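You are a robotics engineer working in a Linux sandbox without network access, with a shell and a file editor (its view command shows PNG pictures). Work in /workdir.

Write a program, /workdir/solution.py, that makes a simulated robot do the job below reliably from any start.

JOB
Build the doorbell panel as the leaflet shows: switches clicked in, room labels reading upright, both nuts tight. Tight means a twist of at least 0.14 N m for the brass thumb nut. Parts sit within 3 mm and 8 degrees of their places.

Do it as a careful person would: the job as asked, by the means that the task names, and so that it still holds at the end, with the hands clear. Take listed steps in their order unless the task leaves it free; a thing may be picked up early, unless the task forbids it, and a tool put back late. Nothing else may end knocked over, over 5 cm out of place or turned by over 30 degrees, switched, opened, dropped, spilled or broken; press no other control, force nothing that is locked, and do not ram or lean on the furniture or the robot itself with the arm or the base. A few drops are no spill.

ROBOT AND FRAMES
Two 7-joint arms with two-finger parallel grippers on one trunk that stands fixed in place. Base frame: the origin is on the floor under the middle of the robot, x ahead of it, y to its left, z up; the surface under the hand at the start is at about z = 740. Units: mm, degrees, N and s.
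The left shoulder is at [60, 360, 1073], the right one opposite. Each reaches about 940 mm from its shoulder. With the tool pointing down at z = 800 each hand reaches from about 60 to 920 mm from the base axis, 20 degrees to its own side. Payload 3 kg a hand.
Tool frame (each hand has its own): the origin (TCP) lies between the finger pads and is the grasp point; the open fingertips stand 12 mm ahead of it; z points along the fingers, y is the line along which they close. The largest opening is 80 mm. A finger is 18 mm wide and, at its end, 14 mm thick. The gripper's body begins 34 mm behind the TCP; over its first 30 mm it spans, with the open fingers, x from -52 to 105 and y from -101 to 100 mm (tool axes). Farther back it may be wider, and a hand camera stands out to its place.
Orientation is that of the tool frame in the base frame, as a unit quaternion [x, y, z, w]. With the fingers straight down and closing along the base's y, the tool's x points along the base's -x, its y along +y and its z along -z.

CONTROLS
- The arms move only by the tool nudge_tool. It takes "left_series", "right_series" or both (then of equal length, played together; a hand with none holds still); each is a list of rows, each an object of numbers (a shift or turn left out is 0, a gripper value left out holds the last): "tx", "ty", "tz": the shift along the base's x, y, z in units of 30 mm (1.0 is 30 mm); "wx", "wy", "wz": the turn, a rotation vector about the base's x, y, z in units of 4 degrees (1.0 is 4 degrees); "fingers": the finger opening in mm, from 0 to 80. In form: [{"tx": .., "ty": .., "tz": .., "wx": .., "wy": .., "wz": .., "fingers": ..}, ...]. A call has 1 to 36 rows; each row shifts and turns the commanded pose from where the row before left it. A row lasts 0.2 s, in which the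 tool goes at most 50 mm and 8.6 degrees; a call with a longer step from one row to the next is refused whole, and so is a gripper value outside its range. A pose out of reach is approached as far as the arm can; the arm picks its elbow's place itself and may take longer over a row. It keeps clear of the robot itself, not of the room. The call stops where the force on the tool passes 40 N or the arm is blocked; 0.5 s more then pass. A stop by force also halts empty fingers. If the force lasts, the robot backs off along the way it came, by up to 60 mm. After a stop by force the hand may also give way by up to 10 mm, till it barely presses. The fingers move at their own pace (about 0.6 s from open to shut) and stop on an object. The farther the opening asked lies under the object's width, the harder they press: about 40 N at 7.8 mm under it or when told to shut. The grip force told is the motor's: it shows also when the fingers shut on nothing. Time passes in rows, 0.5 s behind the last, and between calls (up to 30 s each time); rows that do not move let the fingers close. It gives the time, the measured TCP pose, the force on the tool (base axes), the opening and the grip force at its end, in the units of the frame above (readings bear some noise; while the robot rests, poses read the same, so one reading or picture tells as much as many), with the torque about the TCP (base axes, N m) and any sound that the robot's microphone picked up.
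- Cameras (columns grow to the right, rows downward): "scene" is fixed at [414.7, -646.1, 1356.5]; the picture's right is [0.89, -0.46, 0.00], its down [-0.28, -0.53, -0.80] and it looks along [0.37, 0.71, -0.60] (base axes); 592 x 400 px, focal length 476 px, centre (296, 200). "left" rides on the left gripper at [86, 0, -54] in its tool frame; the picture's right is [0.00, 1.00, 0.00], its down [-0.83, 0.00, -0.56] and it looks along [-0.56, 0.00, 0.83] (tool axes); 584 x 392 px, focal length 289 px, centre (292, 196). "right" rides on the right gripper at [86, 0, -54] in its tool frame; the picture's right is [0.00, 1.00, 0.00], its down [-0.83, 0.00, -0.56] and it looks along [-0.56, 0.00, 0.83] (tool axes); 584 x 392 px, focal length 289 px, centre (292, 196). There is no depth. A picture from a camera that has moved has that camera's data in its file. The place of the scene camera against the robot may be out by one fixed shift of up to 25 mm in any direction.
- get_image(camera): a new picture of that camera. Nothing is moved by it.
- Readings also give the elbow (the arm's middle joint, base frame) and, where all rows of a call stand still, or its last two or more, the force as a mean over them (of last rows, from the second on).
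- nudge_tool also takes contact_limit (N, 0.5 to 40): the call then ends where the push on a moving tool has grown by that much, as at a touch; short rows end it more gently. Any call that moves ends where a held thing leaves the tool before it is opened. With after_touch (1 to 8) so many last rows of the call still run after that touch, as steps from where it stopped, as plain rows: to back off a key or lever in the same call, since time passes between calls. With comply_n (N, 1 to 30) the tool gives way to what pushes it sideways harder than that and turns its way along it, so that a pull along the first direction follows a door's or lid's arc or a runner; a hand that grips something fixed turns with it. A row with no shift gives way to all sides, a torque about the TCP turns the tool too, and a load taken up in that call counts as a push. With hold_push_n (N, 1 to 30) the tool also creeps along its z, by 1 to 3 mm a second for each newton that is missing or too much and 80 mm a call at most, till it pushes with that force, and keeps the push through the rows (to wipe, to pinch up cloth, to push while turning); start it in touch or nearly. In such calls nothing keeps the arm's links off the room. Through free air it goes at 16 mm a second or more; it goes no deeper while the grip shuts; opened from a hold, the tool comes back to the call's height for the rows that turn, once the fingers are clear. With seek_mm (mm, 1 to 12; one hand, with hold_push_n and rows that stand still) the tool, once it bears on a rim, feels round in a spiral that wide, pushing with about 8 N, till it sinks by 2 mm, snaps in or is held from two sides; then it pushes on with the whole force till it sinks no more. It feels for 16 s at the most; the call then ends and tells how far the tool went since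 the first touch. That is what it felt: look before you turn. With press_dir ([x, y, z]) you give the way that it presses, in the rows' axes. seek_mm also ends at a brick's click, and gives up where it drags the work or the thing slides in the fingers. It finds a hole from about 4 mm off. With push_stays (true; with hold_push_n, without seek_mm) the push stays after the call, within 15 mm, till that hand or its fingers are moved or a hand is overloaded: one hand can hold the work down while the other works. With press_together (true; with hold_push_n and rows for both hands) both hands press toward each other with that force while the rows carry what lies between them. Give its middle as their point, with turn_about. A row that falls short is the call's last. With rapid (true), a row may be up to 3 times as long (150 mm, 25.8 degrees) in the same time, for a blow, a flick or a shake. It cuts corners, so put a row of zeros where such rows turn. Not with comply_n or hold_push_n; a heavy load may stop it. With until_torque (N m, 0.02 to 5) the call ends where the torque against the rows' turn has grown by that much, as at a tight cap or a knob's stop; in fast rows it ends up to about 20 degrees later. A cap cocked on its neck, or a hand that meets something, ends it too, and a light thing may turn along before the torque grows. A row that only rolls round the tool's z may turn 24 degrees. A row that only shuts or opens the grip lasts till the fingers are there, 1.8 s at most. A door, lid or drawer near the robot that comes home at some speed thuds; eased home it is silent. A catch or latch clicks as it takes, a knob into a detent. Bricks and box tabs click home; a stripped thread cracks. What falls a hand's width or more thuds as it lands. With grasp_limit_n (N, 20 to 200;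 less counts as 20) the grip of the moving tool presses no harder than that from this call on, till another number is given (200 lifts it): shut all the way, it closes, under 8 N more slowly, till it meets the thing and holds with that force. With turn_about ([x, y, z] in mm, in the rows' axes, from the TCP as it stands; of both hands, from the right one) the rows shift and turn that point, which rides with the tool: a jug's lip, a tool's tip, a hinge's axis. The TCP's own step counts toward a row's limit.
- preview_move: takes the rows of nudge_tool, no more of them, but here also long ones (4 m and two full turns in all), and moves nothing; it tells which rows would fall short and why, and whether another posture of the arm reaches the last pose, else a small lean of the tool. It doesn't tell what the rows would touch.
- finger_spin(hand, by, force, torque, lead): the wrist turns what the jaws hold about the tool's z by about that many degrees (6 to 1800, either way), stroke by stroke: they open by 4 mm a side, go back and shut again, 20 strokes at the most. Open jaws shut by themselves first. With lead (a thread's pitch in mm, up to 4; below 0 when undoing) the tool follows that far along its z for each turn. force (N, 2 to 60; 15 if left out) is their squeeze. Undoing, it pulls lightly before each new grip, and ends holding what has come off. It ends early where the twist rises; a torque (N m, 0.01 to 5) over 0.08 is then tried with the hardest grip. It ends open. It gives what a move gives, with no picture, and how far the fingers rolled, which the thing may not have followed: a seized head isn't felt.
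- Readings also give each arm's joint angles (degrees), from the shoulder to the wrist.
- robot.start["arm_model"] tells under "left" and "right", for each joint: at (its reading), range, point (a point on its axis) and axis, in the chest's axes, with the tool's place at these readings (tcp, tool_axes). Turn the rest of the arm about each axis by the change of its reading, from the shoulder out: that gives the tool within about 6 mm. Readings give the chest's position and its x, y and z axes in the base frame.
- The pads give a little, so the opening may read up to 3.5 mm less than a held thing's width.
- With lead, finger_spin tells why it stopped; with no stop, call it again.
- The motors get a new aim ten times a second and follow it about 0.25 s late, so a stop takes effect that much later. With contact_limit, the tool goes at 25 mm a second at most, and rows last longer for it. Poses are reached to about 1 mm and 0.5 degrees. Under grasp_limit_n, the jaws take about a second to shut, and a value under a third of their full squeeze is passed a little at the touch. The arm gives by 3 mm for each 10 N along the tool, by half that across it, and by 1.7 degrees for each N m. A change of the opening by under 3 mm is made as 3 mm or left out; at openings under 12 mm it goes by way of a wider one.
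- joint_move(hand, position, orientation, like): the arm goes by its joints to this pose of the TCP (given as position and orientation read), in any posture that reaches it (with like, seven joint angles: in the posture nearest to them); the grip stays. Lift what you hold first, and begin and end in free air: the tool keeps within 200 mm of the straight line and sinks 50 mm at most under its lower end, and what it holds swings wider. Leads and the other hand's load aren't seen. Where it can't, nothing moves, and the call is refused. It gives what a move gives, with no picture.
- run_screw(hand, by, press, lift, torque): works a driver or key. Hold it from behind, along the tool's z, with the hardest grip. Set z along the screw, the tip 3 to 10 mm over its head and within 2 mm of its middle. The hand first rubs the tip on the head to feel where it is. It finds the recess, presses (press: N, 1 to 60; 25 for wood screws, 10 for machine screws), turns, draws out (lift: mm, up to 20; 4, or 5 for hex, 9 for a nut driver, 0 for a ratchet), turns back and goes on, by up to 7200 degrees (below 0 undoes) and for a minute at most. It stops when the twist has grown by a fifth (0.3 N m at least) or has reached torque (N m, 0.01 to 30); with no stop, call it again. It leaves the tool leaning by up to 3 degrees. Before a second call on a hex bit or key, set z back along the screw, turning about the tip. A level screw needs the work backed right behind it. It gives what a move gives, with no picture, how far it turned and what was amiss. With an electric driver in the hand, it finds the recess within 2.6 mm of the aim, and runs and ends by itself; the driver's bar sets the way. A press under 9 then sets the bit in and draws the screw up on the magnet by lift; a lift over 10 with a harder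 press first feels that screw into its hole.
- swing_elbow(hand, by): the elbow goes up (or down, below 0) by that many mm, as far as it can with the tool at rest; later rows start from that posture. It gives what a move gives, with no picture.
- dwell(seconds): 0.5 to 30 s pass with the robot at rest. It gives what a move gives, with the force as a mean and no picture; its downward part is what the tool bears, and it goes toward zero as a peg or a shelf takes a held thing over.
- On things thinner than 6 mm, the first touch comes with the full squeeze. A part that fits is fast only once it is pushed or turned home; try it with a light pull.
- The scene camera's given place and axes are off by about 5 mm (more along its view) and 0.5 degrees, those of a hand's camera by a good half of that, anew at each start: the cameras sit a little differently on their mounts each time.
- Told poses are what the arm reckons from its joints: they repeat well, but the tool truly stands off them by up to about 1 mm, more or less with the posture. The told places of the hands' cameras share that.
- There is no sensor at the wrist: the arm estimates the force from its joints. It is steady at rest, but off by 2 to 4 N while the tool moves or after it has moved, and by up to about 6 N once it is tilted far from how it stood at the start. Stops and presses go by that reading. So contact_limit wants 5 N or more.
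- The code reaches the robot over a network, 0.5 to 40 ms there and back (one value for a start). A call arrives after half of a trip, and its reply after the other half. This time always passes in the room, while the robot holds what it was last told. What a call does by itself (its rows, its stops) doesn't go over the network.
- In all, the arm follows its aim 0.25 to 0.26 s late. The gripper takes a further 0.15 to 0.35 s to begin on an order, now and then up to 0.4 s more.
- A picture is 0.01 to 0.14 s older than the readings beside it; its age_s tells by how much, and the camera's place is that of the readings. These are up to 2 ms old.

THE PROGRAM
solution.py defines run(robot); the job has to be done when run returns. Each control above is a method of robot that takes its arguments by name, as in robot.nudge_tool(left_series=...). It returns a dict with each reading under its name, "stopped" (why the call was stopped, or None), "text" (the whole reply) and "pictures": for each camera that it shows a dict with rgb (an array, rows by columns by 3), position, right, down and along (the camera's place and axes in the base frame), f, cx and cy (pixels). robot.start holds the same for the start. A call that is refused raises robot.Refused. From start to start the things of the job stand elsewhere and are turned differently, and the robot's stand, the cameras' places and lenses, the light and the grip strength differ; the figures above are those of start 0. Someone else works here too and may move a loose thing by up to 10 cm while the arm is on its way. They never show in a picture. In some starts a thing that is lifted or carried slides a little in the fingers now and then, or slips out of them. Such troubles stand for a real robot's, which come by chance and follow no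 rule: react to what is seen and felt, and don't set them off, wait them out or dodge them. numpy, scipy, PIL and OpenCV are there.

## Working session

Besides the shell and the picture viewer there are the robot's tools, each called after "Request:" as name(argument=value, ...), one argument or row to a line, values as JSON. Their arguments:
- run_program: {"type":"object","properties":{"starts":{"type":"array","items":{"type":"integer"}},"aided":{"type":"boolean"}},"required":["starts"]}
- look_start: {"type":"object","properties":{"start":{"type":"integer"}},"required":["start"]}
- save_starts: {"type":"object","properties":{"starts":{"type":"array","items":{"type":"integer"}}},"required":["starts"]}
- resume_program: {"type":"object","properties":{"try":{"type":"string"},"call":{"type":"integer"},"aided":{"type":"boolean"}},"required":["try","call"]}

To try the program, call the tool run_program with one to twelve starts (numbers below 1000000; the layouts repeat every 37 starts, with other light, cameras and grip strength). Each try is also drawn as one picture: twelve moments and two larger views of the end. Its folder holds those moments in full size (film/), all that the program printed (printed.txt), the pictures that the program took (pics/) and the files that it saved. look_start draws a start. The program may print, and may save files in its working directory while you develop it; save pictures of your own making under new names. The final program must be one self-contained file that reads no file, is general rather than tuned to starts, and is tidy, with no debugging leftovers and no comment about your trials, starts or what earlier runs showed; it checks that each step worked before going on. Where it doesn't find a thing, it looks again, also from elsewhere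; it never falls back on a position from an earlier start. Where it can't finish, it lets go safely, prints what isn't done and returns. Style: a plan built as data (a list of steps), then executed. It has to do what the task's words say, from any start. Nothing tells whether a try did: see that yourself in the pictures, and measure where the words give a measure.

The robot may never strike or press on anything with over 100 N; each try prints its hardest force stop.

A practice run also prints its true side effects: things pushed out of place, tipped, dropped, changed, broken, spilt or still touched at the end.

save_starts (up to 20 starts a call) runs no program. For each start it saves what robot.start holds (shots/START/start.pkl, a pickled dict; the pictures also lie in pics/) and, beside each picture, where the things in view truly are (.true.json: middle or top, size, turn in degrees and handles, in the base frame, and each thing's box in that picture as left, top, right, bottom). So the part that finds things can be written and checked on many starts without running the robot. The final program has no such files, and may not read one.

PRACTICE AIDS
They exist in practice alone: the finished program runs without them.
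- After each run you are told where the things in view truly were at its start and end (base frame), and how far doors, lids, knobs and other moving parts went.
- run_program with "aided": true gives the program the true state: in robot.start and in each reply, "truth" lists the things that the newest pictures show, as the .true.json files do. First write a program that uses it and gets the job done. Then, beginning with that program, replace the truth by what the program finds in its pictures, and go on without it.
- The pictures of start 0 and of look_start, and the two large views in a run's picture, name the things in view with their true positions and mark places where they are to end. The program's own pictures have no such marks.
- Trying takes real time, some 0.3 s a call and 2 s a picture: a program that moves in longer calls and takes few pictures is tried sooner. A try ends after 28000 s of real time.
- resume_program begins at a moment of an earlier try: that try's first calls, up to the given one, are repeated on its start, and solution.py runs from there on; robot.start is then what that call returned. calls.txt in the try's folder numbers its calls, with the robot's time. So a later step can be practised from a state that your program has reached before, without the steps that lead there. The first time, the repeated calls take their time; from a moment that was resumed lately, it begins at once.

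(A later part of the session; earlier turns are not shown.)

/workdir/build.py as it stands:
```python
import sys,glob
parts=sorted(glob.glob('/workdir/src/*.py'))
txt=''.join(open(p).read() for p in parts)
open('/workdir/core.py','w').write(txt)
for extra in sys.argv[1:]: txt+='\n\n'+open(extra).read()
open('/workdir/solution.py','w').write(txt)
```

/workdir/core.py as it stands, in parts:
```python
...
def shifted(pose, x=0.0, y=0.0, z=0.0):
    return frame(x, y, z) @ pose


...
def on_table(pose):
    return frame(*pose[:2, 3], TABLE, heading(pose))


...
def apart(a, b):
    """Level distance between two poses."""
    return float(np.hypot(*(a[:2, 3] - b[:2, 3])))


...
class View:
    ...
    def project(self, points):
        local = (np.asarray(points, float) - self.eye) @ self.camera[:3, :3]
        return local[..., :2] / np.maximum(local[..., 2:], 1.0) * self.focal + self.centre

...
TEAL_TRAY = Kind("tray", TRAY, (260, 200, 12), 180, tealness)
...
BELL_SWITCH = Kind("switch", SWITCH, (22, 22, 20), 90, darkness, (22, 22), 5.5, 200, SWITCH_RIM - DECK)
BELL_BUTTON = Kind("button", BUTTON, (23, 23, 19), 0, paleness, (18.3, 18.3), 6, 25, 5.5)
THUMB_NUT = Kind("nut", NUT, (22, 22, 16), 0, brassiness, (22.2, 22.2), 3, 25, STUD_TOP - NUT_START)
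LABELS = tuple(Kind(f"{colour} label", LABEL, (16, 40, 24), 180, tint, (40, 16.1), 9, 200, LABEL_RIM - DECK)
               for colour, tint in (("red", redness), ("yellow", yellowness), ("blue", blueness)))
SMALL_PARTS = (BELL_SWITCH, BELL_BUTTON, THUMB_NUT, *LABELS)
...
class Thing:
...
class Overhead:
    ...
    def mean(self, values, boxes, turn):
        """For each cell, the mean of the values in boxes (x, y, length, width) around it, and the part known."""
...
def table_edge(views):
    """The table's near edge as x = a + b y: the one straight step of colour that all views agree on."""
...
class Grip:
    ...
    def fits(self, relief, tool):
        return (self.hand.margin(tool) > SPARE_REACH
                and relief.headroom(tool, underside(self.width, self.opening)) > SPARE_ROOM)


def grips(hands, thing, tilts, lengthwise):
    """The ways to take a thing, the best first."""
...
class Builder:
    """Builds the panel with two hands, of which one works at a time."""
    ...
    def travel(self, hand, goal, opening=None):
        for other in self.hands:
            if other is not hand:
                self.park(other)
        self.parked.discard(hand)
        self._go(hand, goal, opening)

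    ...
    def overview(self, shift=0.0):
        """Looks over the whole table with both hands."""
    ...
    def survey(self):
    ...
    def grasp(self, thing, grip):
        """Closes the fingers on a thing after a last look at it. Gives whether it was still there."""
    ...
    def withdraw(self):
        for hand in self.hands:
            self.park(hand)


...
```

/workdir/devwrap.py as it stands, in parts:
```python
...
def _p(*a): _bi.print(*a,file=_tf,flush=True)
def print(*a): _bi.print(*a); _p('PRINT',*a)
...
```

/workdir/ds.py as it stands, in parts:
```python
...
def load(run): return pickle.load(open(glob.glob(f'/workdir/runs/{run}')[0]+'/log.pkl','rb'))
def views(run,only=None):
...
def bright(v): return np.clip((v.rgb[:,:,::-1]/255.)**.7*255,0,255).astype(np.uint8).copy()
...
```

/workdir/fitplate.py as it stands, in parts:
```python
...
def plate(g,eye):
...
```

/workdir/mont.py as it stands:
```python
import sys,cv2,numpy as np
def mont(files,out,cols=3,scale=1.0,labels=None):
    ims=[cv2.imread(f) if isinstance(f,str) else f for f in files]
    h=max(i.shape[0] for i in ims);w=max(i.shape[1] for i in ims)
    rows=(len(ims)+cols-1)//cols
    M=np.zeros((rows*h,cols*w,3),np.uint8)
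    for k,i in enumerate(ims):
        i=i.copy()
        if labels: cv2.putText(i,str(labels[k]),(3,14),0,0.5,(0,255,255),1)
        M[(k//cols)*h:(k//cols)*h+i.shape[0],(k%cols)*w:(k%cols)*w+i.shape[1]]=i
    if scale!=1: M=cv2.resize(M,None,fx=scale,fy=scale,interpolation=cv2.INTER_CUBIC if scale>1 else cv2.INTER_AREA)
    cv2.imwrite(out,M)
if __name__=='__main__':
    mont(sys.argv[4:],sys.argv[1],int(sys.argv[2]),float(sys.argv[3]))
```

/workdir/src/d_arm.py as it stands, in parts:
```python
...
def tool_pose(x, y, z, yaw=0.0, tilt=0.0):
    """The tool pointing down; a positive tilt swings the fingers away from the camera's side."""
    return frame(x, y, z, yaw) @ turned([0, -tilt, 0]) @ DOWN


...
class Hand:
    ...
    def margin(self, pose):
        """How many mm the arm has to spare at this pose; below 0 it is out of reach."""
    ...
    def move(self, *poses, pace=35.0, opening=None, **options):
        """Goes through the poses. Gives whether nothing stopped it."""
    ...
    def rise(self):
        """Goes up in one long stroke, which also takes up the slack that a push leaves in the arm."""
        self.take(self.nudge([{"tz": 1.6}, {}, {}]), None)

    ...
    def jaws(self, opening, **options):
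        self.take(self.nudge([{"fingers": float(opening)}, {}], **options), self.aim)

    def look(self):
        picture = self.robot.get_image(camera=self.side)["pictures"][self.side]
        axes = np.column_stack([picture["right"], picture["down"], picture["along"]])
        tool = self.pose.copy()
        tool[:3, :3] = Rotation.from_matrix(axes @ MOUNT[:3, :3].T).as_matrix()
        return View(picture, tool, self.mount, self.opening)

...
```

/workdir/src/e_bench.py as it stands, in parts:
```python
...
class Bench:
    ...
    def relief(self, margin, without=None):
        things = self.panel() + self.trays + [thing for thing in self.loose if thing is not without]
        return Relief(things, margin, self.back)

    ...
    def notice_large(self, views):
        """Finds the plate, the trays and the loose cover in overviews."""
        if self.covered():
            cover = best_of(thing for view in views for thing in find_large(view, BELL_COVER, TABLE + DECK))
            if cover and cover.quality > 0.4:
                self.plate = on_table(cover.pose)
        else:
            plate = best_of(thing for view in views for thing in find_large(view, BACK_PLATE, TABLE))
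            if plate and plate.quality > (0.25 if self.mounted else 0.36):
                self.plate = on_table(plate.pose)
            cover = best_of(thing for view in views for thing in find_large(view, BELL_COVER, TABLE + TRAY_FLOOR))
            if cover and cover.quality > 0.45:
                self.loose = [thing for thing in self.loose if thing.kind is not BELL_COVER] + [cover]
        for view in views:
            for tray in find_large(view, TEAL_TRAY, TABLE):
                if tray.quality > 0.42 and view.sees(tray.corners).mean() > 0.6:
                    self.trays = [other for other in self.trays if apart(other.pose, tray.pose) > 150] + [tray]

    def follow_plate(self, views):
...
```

```bash
cd /workdir && grep -h "finge" runs/01[4-9]_*/trace.txt | cut -c1-420 | tail -14; echo; grep -h "until_torque" runs/01[4-9]_*/trace.txt | cut -c1-260 | tail -20; ls runs | head -40 | tr '\n' ' '
```

```text
   #26496 t37008.1 finge l [548.0, 26.8, 799.3] F[1.6, -2.8, -8.3] w0.0 g0.0 {'by': 1800, 'force': 15, 'torque': 0.21, 'lead': 1.0} fingers rolled: 0.0 | strokes: 0 | stopped: the jaws are shut, and hold nothing
   #26498 t37010.8 finge l [548.0, 26.8, 799.3] F[1.6, -2.8, -8.1] w0.0 g0.1 {'by': 1800, 'force': 15, 'torque': 0.21, 'lead': 1.0} fingers rolled: 0.0 | strokes: 0 | stopped: the jaws are shut, and hold nothing
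   #26500 t37013.6 finge l [548.0, 26.8, 799.3] F[1.5, -2.8, -8.3] w0.0 g0.1 {'by': 1800, 'force': 15, 'torque': 0.21, 'lead': 1.0} fingers rolled: 0.0 | strokes: 0 | stopped: the jaws are shut, and hold nothing
   #26502 t37016.3 finge l [548.0, 26.8, 799.3] F[1.6, -2.9, -8.1] w0.0 g0.2 {'by': 1800, 'force': 15, 'torque': 0.21, 'lead': 1.0} fingers rolled: 0.0 | strokes: 0 | stopped: the jaws are shut, and hold nothing
   #26504 t37019.1 finge l [548.0, 26.8, 799.3] F[1.6, -2.8, -8.2] w0.0 g0.1 {'by': 1800, 'force': 15, 'torque': 0.21, 'lead': 1.0} fingers rolled: 0.0 | strokes: 0 | stopped: the jaws are shut, and hold nothing
   #26506 t37021.8 finge l [548.0, 26.8, 799.3] F[1.6, -2.8, -8.2] w0.0 g0.0 {'by': 1800, 'force': 15, 'torque': 0.21, 'lead': 1.0} fingers rolled: 0.0 | strokes: 0 | stopped: the jaws are shut, and hold nothing
   #26508 t37024.6 finge l [548.0, 26.8, 799.3] F[1.6, -2.8, -8.2] w0.0 g0.1 {'by': 1800, 'force': 15, 'torque': 0.21, 'lead': 1.0} fingers rolled: 0.0 | strokes: 0 | stopped: the jaws are shut, and hold nothing
   #26510 t37027.3 finge l [548.0, 26.8, 799.3] F[1.6, -2.7, -8.2] w0.0 g0.0 {'by': 1800, 'force': 15, 'torque': 0.21, 'lead': 1.0} fingers rolled: 0.0 | strokes: 0 | stopped: the jaws are shut, and hold nothing
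   #26512 t37030.1 finge l [548.0, 26.8, 799.3] F[1.5, -2.8, -8.1] w0.0 g0.1 {'by': 1800, 'force': 15, 'torque': 0.21, 'lead': 1.0} fingers rolled: 0.0 | strokes: 0 | stopped: the jaws are shut, and hold nothing
   #26514 t37032.9 finge l [548.0, 26.8, 799.3] F[1.5, -2.8, -8.3] w0.0 g0.1 {'by': 1800, 'force': 15, 'torque': 0.21, 'lead': 1.0} fingers rolled: 0.0 | strokes: 0 | stopped: the jaws are shut, and hold nothing
   #26516 t37035.6 finge l [548.0, 26.8, 799.3] F[1.5, -2.9, -8.2] w0.0 g0.1 {'by': 1800, 'force': 15, 'torque': 0.21, 'lead': 1.0} fingers rolled: 0.0 | strokes: 0 | stopped: the jaws are shut, and hold nothing
   #26518 t37038.4 finge l [548.0, 26.8, 799.3] F[1.5, -2.8, -8.2] w0.0 g0.0 {'by': 1800, 'force': 15, 'torque': 0.21, 'lead': 1.0} fingers rolled: 0.0 | strokes: 0 | stopped: the jaws are shut, and hold nothing
   #26520 t37041.1 finge l [548.0, 26.8, 799.3] F[1.6, -2.7, -8.2] w0.0 g0.0 {'by': 1800, 'force': 15, 'torque': 0.21, 'lead': 1.0} fingers rolled: 0.0 | strokes: 0 | stopped: the jaws are shut, and hold nothing
   #26522 t37043.9 finge l [548.0, 26.8, 799.3] F[1.5, -2.9, -8.2] w0.0 g0.1 {'by': 1800, 'force': 15, 'torque': 0.21, 'lead': 1.0} fingers rolled: 0.0 | strokes: 0 | stopped: the jaws are shut, and hold nothing

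004_start1 005_start0 006_start0 007_start0 008_start0 009_start0 010_start0 011_start0 012_start0 013_start12 013_start13 013_start17 013_start22 013_start25 013_start27 013_start3 013_start31 013_start33 013_start34 013_start5 013_start9 014_start7 015_start7 016_start7 017_start7 018_start7 019_start7 020_start0 020_start22 020_start33 020_start4 022_start13 022_start15 022_start17 022_start2 022_start24 022_start26 022_start27 022_start3 022_start31 
```

```bash
cd /workdir && for f in runs/01[4-9]_*/trace.txt runs/01[0-2]_*/trace.txt; do echo == $f; grep -h "fingers rolled" $f | grep -v "hold nothing" | cut -c1-400 | head -7; done 2>/dev/null | head -50; grep -h "until_torque" runs/01[0-9]_*/trace.txt runs/01[0-9]_*/printed.txt| cut -c1-220 | head -14; cat runs/019_start7/printed.txt | head -40 | cut -c1-250
```

```text
== runs/014_start7/trace.txt
== runs/015_start7/trace.txt
== runs/017_start7/trace.txt
   #213 t387.4 finge l [748.5, 27.5, 803.6] F[3.1, -1.6, 0.0] w34.6 g0.0 {'by': 1800, 'force': 15, 'torque': 0.21, 'lead': 1.0} fingers rolled: 1130.0 | strokes: 7
   #215 t449.6 finge l [748.3, 26.8, 800.8] F[0.4, 0.4, -0.6] w34.2 g0.0 {'by': 1800, 'force': 15, 'torque': 0.21, 'lead': 1.0} fingers rolled: 900.0 | strokes: 6
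   #217 t475.1 finge l [748.1, 27.2, 798.9] F[2.0, -1.2, -0.5] w34.2 g0.0 {'by': 1800, 'force': 15, 'torque': 0.21, 'lead': 1.0} fingers rolled: 135.0 | strokes: 3 | stopped: the twist at the wrist rose to the torque asked for
   #219 t492.9 finge l [747.7, 26.5, 798.9] F[2.2, 0.6, -1.8] w34.2 g0.0 {'by': 120, 'force': 15, 'torque': 0.21, 'lead': 1.0} fingers rolled: 120.0 | strokes: 2
   #221 t553.7 finge l [748.2, 28.2, 799.8] F[2.5, -2.3, 0.4] w33.8 g0.1 {'by': 1800, 'force': 15, 'torque': 0.21, 'lead': 1.0} fingers rolled: 522.0 | strokes: 7 | stopped: the twist at the wrist rose to the torque asked for
   #223 t572.2 finge l [749.5, 26.4, 798.2] F[1.5, -1.2, -0.5] w33.1 g0.0 {'by': 120, 'force': 15, 'torque': 0.21, 'lead': 1.0} fingers rolled: 2.0 | strokes: 2 | stopped: the twist at the wrist rose to the torque asked for
   #240 t660.5 finge l [548.4, 29.4, 805.9] F[2.0, -1.2, -3.1] w33.8 g0.0 {'by': 1800, 'force': 15, 'torque': 0.21, 'lead': 1.0} fingers rolled: 458.0 | strokes: 10
== runs/018_start7/trace.txt
== runs/019_start7/trace.txt
== runs/01[0-2]_*/trace.txt
```

```bash
cd /workdir && python3 - <<'E'
from ds import *
for r in ('022_start13','022_start9','022_start27','022_start31'):
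    log=load(r); print(r); rows=[]
    for i,(n,kw,o) in enumerate(log):
        if n=='nudge_tool' and kw.get('grasp_limit_n')==200:
            k=[k for k in kw if 'series' in k][0]; s=k.split('_')[0]
            if any('wz' in x for x in kw[k]):
                rows.append([log[j][2][s+'_wrist_torque'][2] for j in range(i-1,i+4)])
    rows=np.array(rows); print(rows[:8]); d=rows[:,1:4]-rows[:,4:]; print('mean',d.mean(0).round(2),'sd',d.std(0).round(2))
print(log[i-9][2]['text'])
E
```

```text
022_start13
[[ 0.2   0.2   0.03 -0.01  0.13]
 [-0.07  0.21  0.1   0.01  0.18]
 [ 0.03 -0.06 -0.11 -0.16 -0.1 ]
 [ 0.01  0.26  0.24  0.19  0.12]
 [ 0.11  0.13  0.    0.05  0.1 ]
 [-0.11 -0.01 -0.08 -0.02 -0.01]
 [ 0.01  0.01  0.02 -0.1  -0.07]
 [ 0.07  0.12  0.1  -0.01  0.  ]]
mean [ 0.08  0.   -0.05] sd [0.05 0.08 0.08]
022_start9
[[ 0.08 -0.05 -0.1  -0.09 -0.06]
 [-0.08 -0.09 -0.14 -0.1  -0.09]
 [-0.08 -0.12 -0.15 -0.14 -0.07]
 [ 0.01 -0.11 -0.12 -0.1  -0.06]
 [-0.03 -0.14 -0.18 -0.17 -0.11]
 [-0.04 -0.12 -0.15 -0.13 -0.07]
 [-0.07 -0.02 -0.04 -0.07  0.02]
 [-0.04 -0.08 -0.16 -0.18 -0.08]]
mean [ 0.07  0.01 -0.01] sd [0.06 0.06 0.05]
022_start27
[[-0.18 -0.01 -0.06 -0.02 -0.24]
 [-0.13  0.2   0.08  0.06 -0.21]
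 [ 0.08  0.31  0.16  0.18  0.05]
 [ 0.06  0.26  0.21  0.1   0.01]]
mean [0.29 0.19 0.18] sd [0.07 0.06 0.07]
022_start31
[[ 0.    0.13 -0.02  0.    0.  ]
 [-0.07 -0.05 -0.11 -0.11 -0.06]
 [-0.08 -0.07 -0.12 -0.04 -0.08]
 [-0.1  -0.09 -0.16 -0.22 -0.14]
 [ 0.03  0.1   0.06 -0.05 -0.07]
 [ 0.    0.11 -0.07 -0.05 -0.04]
 [ 0.11  0.1   0.04 -0.01  0.11]
 [ 0.11  0.09  0.04  0.03  0.06]]
mean [ 0.08  0.01 -0.02] sd [0.07 0.06 0.05]
taken
```

```bash
cd /workdir && for r in 3 26 36; do n=$(grep -n "> put_plate_back" runs/022_start$r/trace.txt | head -1 | cut -d: -f1); echo == $r; sed -n "$((n)),$((n+18))p" runs/022_start$r/trace.txt | grep -v "look\|refind" | cut -c1-190; done; python3 - <<'E'
from ds import *
for r in (3,26,27,36,13,17,2,24,31,9,15,5):
    log=load(f'022_start{r}'); out=[]
    for i,(n,kw,o) in enumerate(log):
        if n=='get_image':
            p=[t for t in o.get('truth') or [] if 'back plate' in t['name']]
            if p:
                s=(p[0]['centre'][0],p[0]['foot_top_z'][0],p[0]['tilt'])
                if not out or abs(out[-1][1][0]-s[0])>4 or out[-1][1][1:]!=s[1:]: out.append((i,s))
    vs=[v for v in views(f'022_start{r}',only=set(range(1,10))) if abs(v[2].tool[2,3]-1010)<3][:2]
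    print(r,table_edge([v[2] for v in vs])[0],out)
E
```

```text
== 3
> put_plate_back
> slide_plate (805.82 -77.70 740.00 10.77 0.00)
   #364 t729.0 nudge l [480.0, 399.1, 979.5] F[-0.2, -0.4, 0.7] w37.0 g0.3  
   #365 t732.1 nudge r [685.7, -103.5, 859.8] F[-1.5, -1.9, -2.3] w79.9 g0.0  
     plate (684.85 -104.37 740.11 8.54 0.00) q0.70 sh0.84
   #367 t733.6 nudge r [641.4, -110.4, 808.5] F[-0.2, -1.1, -1.8] w76.1 g0.0  
   #368 t735.3 nudge r [642.4, -110.0, 783.8] F[-1.5, -1.1, -0.4] w76.1 g0.0 {'contact_limit': 8} 
   #369 t737.2 nudge r [641.1, -110.2, 783.6] F[-4.2, -2.5, 1.1] w55.9 g30.5 {'grasp_limit_n': 30} 
   #370 t738.8 nudge r [668.6, -105.6, 781.6] F[-2.9, -2.4, -0.7] w55.9 g30.3  stops so far: 1, the hardest at 40 N | stopped in row 6 (right hand): the force on the tool passed its limit at
   #371 t740.1 nudge r [668.6, -105.7, 781.6] F[-0.5, -1.4, -0.9] w76.8 g0.0  stops so far: 1, the hardest at 40 N
   #372 t741.2 nudge r [669.6, -105.1, 834.5] F[-0.6, -0.8, -1.0] w76.8 g0.0  stops so far: 1, the hardest at 40 N
   #373 t742.4 nudge r [711.3, -100.1, 859.6] F[-2.4, -1.4, -1.2] w79.9 g0.1  stops so far: 1, the hardest at 40 N
     plate (711.35 -99.62 740.00 7.91 0.00) q0.19 sh0.45
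> overview
   #375 t745.1 nudge r [560.1, -170.3, 1009.4] F[-1.4, -2.5, -1.8] w79.9 g0.2  stops so far: 1, the hardest at 40 N
== 26
> put_plate_back
> slide_plate (695.73 -115.52 740.00 0.34 0.00)
   #341 t663.7 nudge l [480.3, 400.4, 980.1] F[-1.3, -1.7, 0.0] w37.2 g0.0  
   #342 t666.6 nudge r [644.5, -119.0, 859.3] F[0.4, 0.3, 0.6] w80.0 g0.0  
     plate (644.37 -118.18 740.56 1.22 0.00) q0.62 sh0.81
   #344 t668.3 nudge r [601.0, -118.9, 809.0] F[0.5, 1.0, 0.3] w76.0 g0.1  
   #345 t670.0 nudge r [600.9, -119.0, 784.3] F[0.7, 0.9, -0.2] w76.0 g0.2 {'contact_limit': 8} 
   #346 t671.7 nudge r [600.8, -118.9, 784.3] F[0.6, 0.3, -0.7] w55.9 g30.9 {'grasp_limit_n': 30} 
   #347 t673.0 nudge r [607.9, -118.7, 783.9] F[0.8, -0.5, 1.2] w55.9 g31.8  stops so far: 1, the hardest at 40 N | stopped in row 4 (right hand): the force on the tool passed its limit at 4
   #348 t674.3 nudge r [607.9, -118.7, 783.9] F[1.8, 0.7, 0.3] w76.9 g0.1  stops so far: 1, the hardest at 40 N
   #349 t675.5 nudge r [608.8, -118.5, 834.9] F[0.0, 1.1, -0.9] w76.9 g0.0  stops so far: 1, the hardest at 40 N
   #350 t676.6 nudge r [650.9, -118.3, 859.9] F[1.7, 1.0, 0.6] w79.8 g0.1  stops so far: 1, the hardest at 40 N
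     plate (647.48 -118.40 740.38 1.06 0.00) q0.57 sh0.75
< slide_plate RAISED Setback('the plate did not follow the hand')
< put_plate_back RAISED Setback('the plate did not follow the hand')
== 36
> put_plate_back
> slide_plate (800.00 -12.47 740.00 -3.81 0.00)
   #356 t698.9 nudge l [479.9, 400.3, 978.7] F[-0.2, 0.4, -1.6] w37.0 g0.0  
   #357 t702.4 nudge r [665.9, -2.5, 860.8] F[3.1, -1.2, -0.4] w79.8 g0.1  
     plate (664.88 -3.16 739.91 -0.79 0.00) q0.79 sh0.94
   #359 t704.1 nudge r [621.9, -2.4, 809.5] F[2.0, -1.2, 1.1] w75.9 g0.1  
   #360 t705.8 nudge r [622.2, -1.5, 784.4] F[1.0, 0.0, 0.5] w75.9 g0.2 {'contact_limit': 8} 
   #361 t707.6 nudge r [622.2, -1.7, 784.4] F[0.9, -0.5, -0.1] w56.0 g31.8 {'grasp_limit_n': 30} 
   #362 t711.2 nudge r [756.1, -9.1, 784.1] F[-4.4, -0.3, 0.2] w56.0 g31.7  
   #363 t713.4 nudge r [756.0, -9.1, 784.0] F[-0.4, 0.3, -1.0] w75.9 g0.0  
   #364 t715.2 nudge r [756.4, -9.2, 835.3] F[2.2, 0.1, 0.3] w75.9 g0.1  
   #365 t716.2 nudge r [769.5, -13.2, 859.8] F[1.5, 0.3, -1.6] w79.8 g0.2  
     plate (798.68 -12.30 739.71 -3.94 0.00) q0.74 sh0.88
> withdraw
   #367 t720.2 nudge r [479.8, -399.6, 979.8] F[1.6, 0.5, -1.3] w79.8 g0.1  
3 592.0 [(1, (805.0, 740.0, 0)), (18, (690.0, 740.0, 0)), (75, (690.0, 739.0, 0)), (363, (685.0, 739.0, 0)), (374, (692.0, 739.0, 0))]
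26 544.0 [(1, (697.0, 740.0, 0)), (18, (647.0, 739.0, 0))]
27 544.0 [(1, (766.0, 740.0, 0)), (18, (641.0, 739.0, 0)), (428, (646.0, 739.0, 0))]
36 546.0 [(1, (799.0, 740.0, 0)), (18, (662.0, 740.0, 0)), (366, (799.0, 740.0, 0))]
13 542.0 [(1, (792.0, 740.0, 0)), (19, (655.0, 740.0, 0)), (307, (660.0, 740.0, 0)), (409, (793.0, 740.0, 0))]
17 542.0 [(1, (769.0, 740.0, 0)), (19, (653.0, 740.0, 0)), (327, (769.0, 740.0, 0))]
2 544.0 [(1, (705.0, 740.0, 0)), (18, (649.0, 740.0, 0)), (448, (705.0, 740.0, 0))]
24 546.0 [(1, (738.0, 740.0, 0)), (18, (653.0, 740.0, 0)), (373, (738.0, 740.0, 0))]
31 544.0 [(1, (737.0, 740.0, 0)), (18, (661.0, 740.0, 0)), (414, (738.0, 740.0, 0))]
9 542.0 [(1, (738.0, 740.0, 0)), (18, (651.0, 740.0, 0)), (690, (735.0, 740.0, 0))]
15 542.0 [(1, (726.0, 740.0, 0)), (18, (650.0, 740.0, 0)), (265, (648.0, 739.0, 0))]
5 546.0 [(1, (712.0, 740.0, 0)), (18, (668.0, 740.0, 0))]
```

```bash
cd /workdir && python3 - <<'E'
import re
p='src/e_bench.py'; s=open(p).read()
s=s.replace("""                    self.trays = [other for other in self.trays if apart(other.pose, tray.pose) > 150] + [tray]""","""                    self.trays = [other for other in self.trays if apart(other.pose, tray.pose) > 150]
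                    self.trays.append(Thing(TEAL_TRAY, on_table(tray.pose)))""")
open(p,'w').write(s)
E
cat > exp7.py <<'E'
def _exp(robot):
    b=Builder(robot); b.survey(); rng=np.random.default_rng(int(robot.start['left_position'][0]*10))
    for k in range(14):
        c=[t for t in b.bench.loose if t.kind in SMALL_PARTS and not getattr(t,'done',0)]
        if not c: break
        t=c[0]; b.bench.loose.remove(t); b.bench.loose.append(t); t.done=1
        R=b.bench.relief(2,t); hands=sorted(b.hands,key=lambda h:h in b.parked)
        g=next((g for g in grips(hands,t,(0,),False) if g.fits(R,g.tool)),None)
        if g is None: continue
        try:
            if not b.grasp(t,g): continue
            h=g.hand; h.move(shifted(h.aim,z=55))
            p=h.aim[:3,3].copy(); mode=rng.integers(3)
            tilt=(-55,-62,-70)[mode]; p[2]=(775,785,815)[mode]; p[0]=np.clip(p[0],620,690)+rng.uniform(-20,20)
            yaw=rng.uniform(-60,60)+180*0
            goal=tool_pose(*p,yaw,tilt)
            while h.margin(goal)<5 and p[0]>500: p[0]-=10; goal=tool_pose(*p,yaw,tilt)
            if abs(p[1]-b.bench.plate[1,3])<150: p[1]=b.bench.plate[1,3]+150*np.sign(p[1]-b.bench.plate[1,3]); goal=tool_pose(*p,yaw,tilt)
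            h.move(shifted(goal,z=850-p[2])); h.move(goal,contact_limit=8); h.jaws(g.width+25); b.load=None; h.rise(); h.rise()
            _p('DROP',t.kind.name,mode)
            h.move(tool_pose(p[0],p[1],880),opening=80); h.look()
            tr=robot.log[-1][2]['truth']; key=t.kind.name.split()[0]
            cand=[x for x in tr if key in x['name'] and 'tray' not in x['name'] and x['centre'][2]>700]
            if not cand: continue
            x=min(cand,key=lambda x:np.hypot(*(x['centre'][:2]-p[:2]))); _p('LIES',x)
            for z,yaw in((860,0),(818,rng.uniform(-60,60))):
                goal=tool_pose(*x['centre'][:2],z,yaw)
                if h.margin(goal)>3: b.travel(h,goal,80 if z>850 else 60); h.look()
        except Setback as e: _p('SB',e); b.load=None
    b.overview(); b.withdraw()
_run=_exp
E
python3 build.py devwrap.py exp7.py
```

```text
(no output)
```

Request:
run_program(
  starts=[1,6,8,10,11],
  aided=true,
)

```text
start 1: the program ran to its end; ended at 314 s after 206 calls; force stops 0; side effects: none; picture: runs/023_start1/film.png
truly, at the start (base frame, mm): bell back plate middle [759.0, -28.0, 768.0], turned -90.0 degrees; bell button middle [773.0, 357.0, 749.0], turned 142.0 degrees; red room label middle [722.0, -198.0, 756.0], turned -82.0 degrees; bell button middle [745.0, 170.0, 753.0], turned 90.0 degrees; yellow room label middle [652.0, -208.0, 756.0], turned -82.0 degrees; bell button middle [745.0, 112.0, 753.0], turned 90.0 degrees; blue room label middle [791.0, -188.0, 756.0], turned -82.0 degrees; bell cover middle [734.0, -284.0, 756.0], turned -82.0 degrees; bell switch middle [731.0, 247.0, 754.0], turned -109.0 degrees; bell switch middle [670.0, 170.0, 754.0], turned -90.0 degrees; bell switch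 middle [670.0, 112.0, 754.0], turned -90.0 degrees; brass thumb nut middle [820.0, 210.0, 752.0], turned 90.0 degrees; brass thumb nut middle [820.0, 130.0, 752.0], turned 90.0 degrees; teal cover tray middle [729.0, -248.0, 746.0], turned -82.0 degrees; teal switch tray middle [745.0, 170.0, 746.0], turned -90.0 degrees
truly, at the end (base frame, mm): bell back plate middle [759.0, -28.0, 768.0], turned -90.0 degrees; bell button middle [698.0, 364.0, 750.0], turned 121.0 degrees; red room label middle [670.0, -206.0, 752.0], turned -165.0 degrees; bell button middle [651.0, 155.0, 753.0], turned 24.0 degrees; yellow room label middle [681.0, -240.0, 752.0], turned -121.0 degrees; bell button middle [695.0, 149.0, 754.0], turned -3.0 degrees; blue room label middle [560.0, -172.0, 748.0], turned -75.0 degrees; bell cover middle [734.0, -284.0, 756.0], turned -82.0 degrees; bell switch middle [572.0, 251.0, 751.0], turned -152.0 degrees; bell switch middle [571.0, 148.0, 750.0], turned 69.0 degrees; bell switch middle [643.0, 103.0, 754.0], turned -63.0 degrees; brass thumb nut middle [651.0, 222.0, 752.0], turned 38.0 degrees; brass thumb nut middle [738.0, 123.0, 752.0], turned 102.0 degrees; teal cover tray middle [729.0, -248.0, 746.0], turned -82.0 degrees; teal switch tray middle [745.0, 170.0, 746.0], turned -90.0 degrees

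start 6: the program ran to its end; ended at 294 s after 192 calls; force stops 0; side effects: bells switch2 on the floor; bells button2 on the floor; picture: runs/023_start6/film.png
truly, at the start (base frame, mm): bell back plate middle [804.0, -40.0, 768.0], turned -86.0 degrees; bell button middle [778.0, 251.0, 753.0], turned -115.0 degrees; red room label middle [722.0, -209.0, 756.0], turned -76.0 degrees; bell button middle [745.0, 170.0, 753.0], turned 90.0 degrees; yellow room label middle [654.0, -226.0, 756.0], turned -76.0 degrees; bell button middle [745.0, 112.0, 753.0], turned 90.0 degrees; blue room label middle [790.0, -191.0, 756.0], turned -76.0 degrees; bell cover middle [743.0, -292.0, 756.0], turned -76.0 degrees; bell switch middle [746.0, 348.0, 750.0], turned 176.0 degrees; bell switch middle [670.0, 170.0, 754.0], turned -90.0 degrees; bell switch middle [670.0, 112.0, 754.0], turned -90.0 degrees; brass thumb nut middle [820.0, 210.0, 752.0], turned 90.0 degrees; brass thumb nut middle [820.0, 130.0, 752.0], turned 90.0 degrees; teal cover tray middle [734.0, -257.0, 746.0], turned -76.0 degrees; teal switch tray middle [745.0, 170.0, 746.0], turned -90.0 degrees
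truly, at the end (base frame, mm): bell back plate middle [804.0, -40.0, 768.0], turned -86.0 degrees; bell button middle [731.0, 221.0, 753.0], turned -120.0 degrees; red room label middle [546.0, -181.0, 748.0], turned -137.0 degrees; bell button middle [581.0, 174.0, 749.0], turned 104.0 degrees; yellow room label middle [628.0, -230.0, 752.0], turned -87.0 degrees; bell button middle [632.0, -8.0, 10.0], turned 136.0 degrees; blue room label middle [628.0, -72.0, 748.0], turned 26.0 degrees; bell cover middle [743.0, -292.0, 756.0], turned -76.0 degrees; bell switch middle [622.0, 341.0, 749.0], turned -13.0 degrees; bell switch middle [643.0, 156.0, 754.0], turned -58.0 degrees; bell switch middle [748.0, -63.0, 10.0], turned 136.0 degrees; brass thumb nut middle [585.0, 219.0, 748.0], turned 63.0 degrees; brass thumb nut middle [582.0, 132.0, 748.0], turned 98.0 degrees; teal cover tray middle [734.0, -257.0, 746.0], turned -76.0 degrees; teal switch tray middle [745.0, 170.0, 746.0], turned -90.0 degrees

start 8: the program ran to its end; ended at 281 s after 184 calls; force stops 0; side effects: bells button1 on the floor; bells switch2 on the floor; bells button2 on the floor; picture: runs/023_start8/film.png
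truly, at the start (base frame, mm): bell back plate middle [758.0, -79.0, 768.0], turned -92.0 degrees; bell button middle [733.0, 236.0, 749.0], turned 31.0 degrees; red room label middle [749.0, -243.0, 756.0], turned -77.0 degrees; bell button middle [731.0, 106.0, 753.0], turned 90.0 degrees; yellow room label middle [681.0, -259.0, 756.0], turned -77.0 degrees; bell button middle [731.0, 48.0, 753.0], turned 90.0 degrees; blue room label middle [818.0, -227.0, 756.0], turned -77.0 degrees; bell cover middle [769.0, -327.0, 756.0], turned -77.0 degrees; bell switch middle [759.0, 283.0, 750.0], turned -19.0 degrees; bell switch middle [656.0, 106.0, 754.0], turned -90.0 degrees; bell switch middle [656.0, 48.0, 754.0], turned -90.0 degrees; brass thumb nut middle [806.0, 146.0, 752.0], turned 90.0 degrees; brass thumb nut middle [806.0, 66.0, 752.0], turned 90.0 degrees; teal switch tray middle [731.0, 106.0, 746.0], turned -90.0 degrees; teal cover tray middle [761.0, -292.0, 746.0], turned -77.0 degrees
truly, at the end (base frame, mm): bell back plate middle [758.0, -79.0, 768.0], turned -92.0 degrees; bell button middle [728.0, 332.0, 750.0], turned 152.0 degrees; red room label middle [659.0, -287.0, 752.0], turned -77.0 degrees; bell button middle [685.0, -329.0, 9.0], turned -135.0 degrees; yellow room label middle [561.0, -263.0, 748.0], turned -112.0 degrees; bell button middle [697.0, 51.0, 10.0], turned 115.0 degrees; blue room label middle [689.0, -235.0, 752.0], turned -109.0 degrees; bell cover middle [769.0, -327.0, 756.0], turned -77.0 degrees; bell switch middle [618.0, 298.0, 750.0], turned -12.0 degrees; bell switch middle [637.0, 96.0, 754.0], turned -67.0 degrees; brass thumb nut middle [617.0, 146.0, 755.0], turned 114.0 degrees; brass thumb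 nut middle [806.0, 66.0, 752.0], turned 90.0 degrees; teal cover tray middle [761.0, -292.0, 746.0], turned -77.0 degrees

start 10: the program ran to its end; ended at 282 s after 181 calls; force stops 0; side effects: bells switch1 on the floor; bells switch2 on the floor; picture: runs/023_start10/film.png
truly, at the start (base frame, mm): bell back plate middle [781.0, -57.0, 768.0], turned -88.0 degrees; bell button middle [685.0, 229.0, 753.0], turned 119.0 degrees; red room label middle [706.0, -239.0, 756.0], turned -75.0 degrees; bell button middle [745.0, 170.0, 753.0], turned 90.0 degrees; yellow room label middle [639.0, -257.0, 756.0], turned -75.0 degrees; bell button middle [745.0, 112.0, 753.0], turned 90.0 degrees; blue room label middle [774.0, -220.0, 756.0], turned -75.0 degrees; bell cover middle [729.0, -322.0, 756.0], turned -75.0 degrees; bell switch middle [755.0, 338.0, 750.0], turned 26.0 degrees; bell switch middle [670.0, 170.0, 754.0], turned -90.0 degrees; bell switch middle [670.0, 112.0, 754.0], turned -90.0 degrees; brass thumb nut middle [820.0, 210.0, 752.0], turned 90.0 degrees; brass thumb nut middle [820.0, 130.0, 752.0], turned 90.0 degrees; teal cover tray middle [720.0, -287.0, 746.0], turned -75.0 degrees; teal switch tray middle [745.0, 170.0, 746.0], turned -90.0 degrees
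truly, at the end (base frame, mm): bell back plate middle [781.0, -57.0, 768.0], turned -88.0 degrees; bell button middle [681.0, 239.0, 754.0], turned -157.0 degrees; red room label middle [626.0, -238.0, 752.0], turned -98.0 degrees; bell button middle [579.0, 171.0, 750.0], turned 78.0 degrees; yellow room label middle [673.0, -232.0, 752.0], turned -137.0 degrees; bell button middle [812.0, 177.0, 753.0], turned 107.0 degrees; blue room label middle [648.0, -209.0, 766.0], turned -91.0 degrees; bell cover middle [729.0, -322.0, 756.0], turned -75.0 degrees; bell switch middle [660.0, 332.0, 750.0], turned 10.0 degrees; bell switch middle [640.0, 237.0, 10.0], turned 108.0 degrees; bell switch middle [203.0, 122.0, 11.0], turned 138.0 degrees; brass thumb nut middle [820.0, 210.0, 752.0], turned 90.0 degrees; brass thumb nut middle [589.0, 127.0, 748.0], turned 120.0 degrees; teal cover tray middle [720.0, -287.0, 746.0], turned -75.0 degrees; teal switch tray middle [745.0, 170.0, 746.0], turned -90.0 degrees

start 11: the program ran to its end; ended at 271 s after 155 calls; force stops 0; side effects: bells yellow on the floor; picture: runs/023_start11/film.png
truly, at the start (base frame, mm): bell back plate middle [813.0, -38.0, 768.0], turned -92.0 degrees; bell button middle [801.0, 299.0, 749.0], turned 89.0 degrees; red room label middle [738.0, -210.0, 756.0], turned -83.0 degrees; bell button middle [745.0, 170.0, 753.0], turned 90.0 degrees; yellow room label middle [669.0, -219.0, 756.0], turned -83.0 degrees; bell button middle [745.0, 112.0, 753.0], turned 90.0 degrees; blue room label middle [808.0, -201.0, 756.0], turned -83.0 degrees; bell cover middle [749.0, -295.0, 756.0], turned -83.0 degrees; bell switch middle [733.0, 334.0, 750.0],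 turned -89.0 degrees; bell switch middle [670.0, 170.0, 754.0], turned -90.0 degrees; bell switch middle [670.0, 112.0, 754.0], turned -90.0 degrees; brass thumb nut middle [820.0, 210.0, 752.0], turned 90.0 degrees; brass thumb nut middle [820.0, 130.0, 752.0], turned 90.0 degrees; teal switch tray middle [745.0, 170.0, 746.0], turned -90.0 degrees; teal cover tray middle [745.0, -260.0, 746.0], turned -83.0 degrees
truly, at the end (base frame, mm): bell back plate middle [813.0, -38.0, 768.0], turned -92.0 degrees; bell button middle [628.0, 383.0, 749.0], turned 151.0 degrees; red room label middle [653.0, -208.0, 752.0], turned -103.0 degrees; bell button middle [638.0, 119.0, 753.0], turned -99.0 degrees; bell button middle [703.0, 114.0, 753.0], turned 57.0 degrees; blue room label middle [628.0, -203.0, 756.0], turned -105.0 degrees; bell cover middle [749.0, -295.0, 756.0], turned -83.0 degrees; bell switch middle [593.0, 383.0, 750.0], turned 114.0 degrees; bell switch middle [582.0, 196.0, 750.0], turned -104.0 degrees; bell switch middle [670.0, 112.0, 754.0], turned -90.0 degrees; brass thumb nut middle [681.0, 183.0, 755.0], turned -67.0 degrees; brass thumb nut middle [663.0, 144.0, 752.0], turned 106.0 degrees; teal cover tray middle [745.0, -260.0, 746.0], turned -83.0 degrees; teal switch tray middle [745.0, 170.0, 746.0], turned -90.0 degrees
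```

```bash
cd /workdir && cat > lying.py <<'E'
from ds import *
import ast
NM={'bell switch':BELL_SWITCH,'bell button':BELL_BUTTON,'brass thumb nut':THUMB_NUT,'red room label':LABELS[0],'yellow room label':LABELS[1],'blue room label':LABELS[2]}
def samples():
    out=[]
    for d in sorted(glob.glob('runs/023_*')):
        L=open(d+'/trace.txt').read().split('\n'); want={}
        for i,l in enumerate(L):
            if l.startswith('LIES'):
                x=ast.literal_eval(l[5:]); ns=[]
                for m in L[i+1:]:
                    if m.startswith(('>','DROP','LIES')): break
                    if 'look' in m: ns.append(int(m.split()[0][1:]))
                for n in ns: want[n]=x
        for i,s,v,tr in views(d.split('/')[1],only=set(want)): out.append((d[-7:].split('t')[-1],i,v,want[i],tr))
    return out
def crop(v,c,half=32,scale=3):
    c=v.project(np.array(c)); M=np.array([[scale,0,(half-c[0])*scale],[0,scale,(half-c[1])*scale]])
    return cv2.warpAffine(bright(v),M,(2*half*scale,2*half*scale),flags=cv2.INTER_CUBIC)
if __name__=='__main__':
    S=[s for s in samples() if s[2].tool[2,3]<830 and s[3]['tilt']>5]; S.sort(key=lambda s:(s[3]['name'].split()[-1],s[3]['tilt']))
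    for s in S: print(s[0],s[1],s[3]['name'],s[3]['centre'],s[3]['tilt'],s[3]['foot_top_z'])
    mont([crop(s[2],s[3]['centre'],48,2) for s in S],'v/a.png',7,1.0,[f"{s[0]}#{s[1]} t{s[3]['tilt']}" for s in S])
E
python3 lying.py
```

```text
1 42 bell button [695.0, 149.0, 754.0] 97 [738.0, 770.0]
1 95 bell button [698.0, 364.0, 750.0] 97 [734.0, 766.0]
10 25 bell button [681.0, 239.0, 754.0] 97 [738.0, 770.0]
8 73 bell button [728.0, 332.0, 750.0] 97 [734.0, 766.0]
1 25 bell button [651.0, 153.0, 753.0] 180 [744.0, 763.0]
10 64 bell button [594.0, 169.0, 749.0] 180 [740.0, 759.0]
11 25 bell button [703.0, 114.0, 753.0] 180 [744.0, 763.0]
11 42 bell button [638.0, 119.0, 753.0] 180 [744.0, 763.0]
10 105 blue room label [648.0, -209.0, 766.0] 38 [745.0, 786.0]
1 60 yellow room label [676.0, -236.0, 752.0] 90 [744.0, 760.0]
1 77 red room label [670.0, -206.0, 752.0] 90 [744.0, 760.0]
1 113 blue room label [560.0, -172.0, 748.0] 90 [740.0, 756.0]
10 43 yellow room label [672.0, -232.0, 752.0] 90 [744.0, 760.0]
10 82 red room label [626.0, -238.0, 752.0] 90 [744.0, 760.0]
6 63 yellow room label [627.0, -229.0, 752.0] 90 [744.0, 760.0]
6 80 red room label [546.0, -181.0, 748.0] 90 [740.0, 756.0]
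6 116 blue room label [628.0, -72.0, 748.0] 90 [740.0, 756.0]
8 55 yellow room label [561.0, -263.0, 748.0] 90 [740.0, 756.0]
8 108 red room label [659.0, -287.0, 752.0] 90 [744.0, 760.0]
8 125 blue room label [689.0, -235.0, 752.0] 90 [744.0, 760.0]
8 143 brass thumb nut [617.0, 146.0, 755.0] 90 [744.0, 766.0]
1 182 brass thumb nut [738.0, 123.0, 752.0] 180 [744.0, 760.0]
1 131 bell switch [572.0, 251.0, 751.0] 90 [740.0, 762.0]
6 98 bell switch [622.0, 341.0, 749.0] 141 [735.0, 764.0]
```

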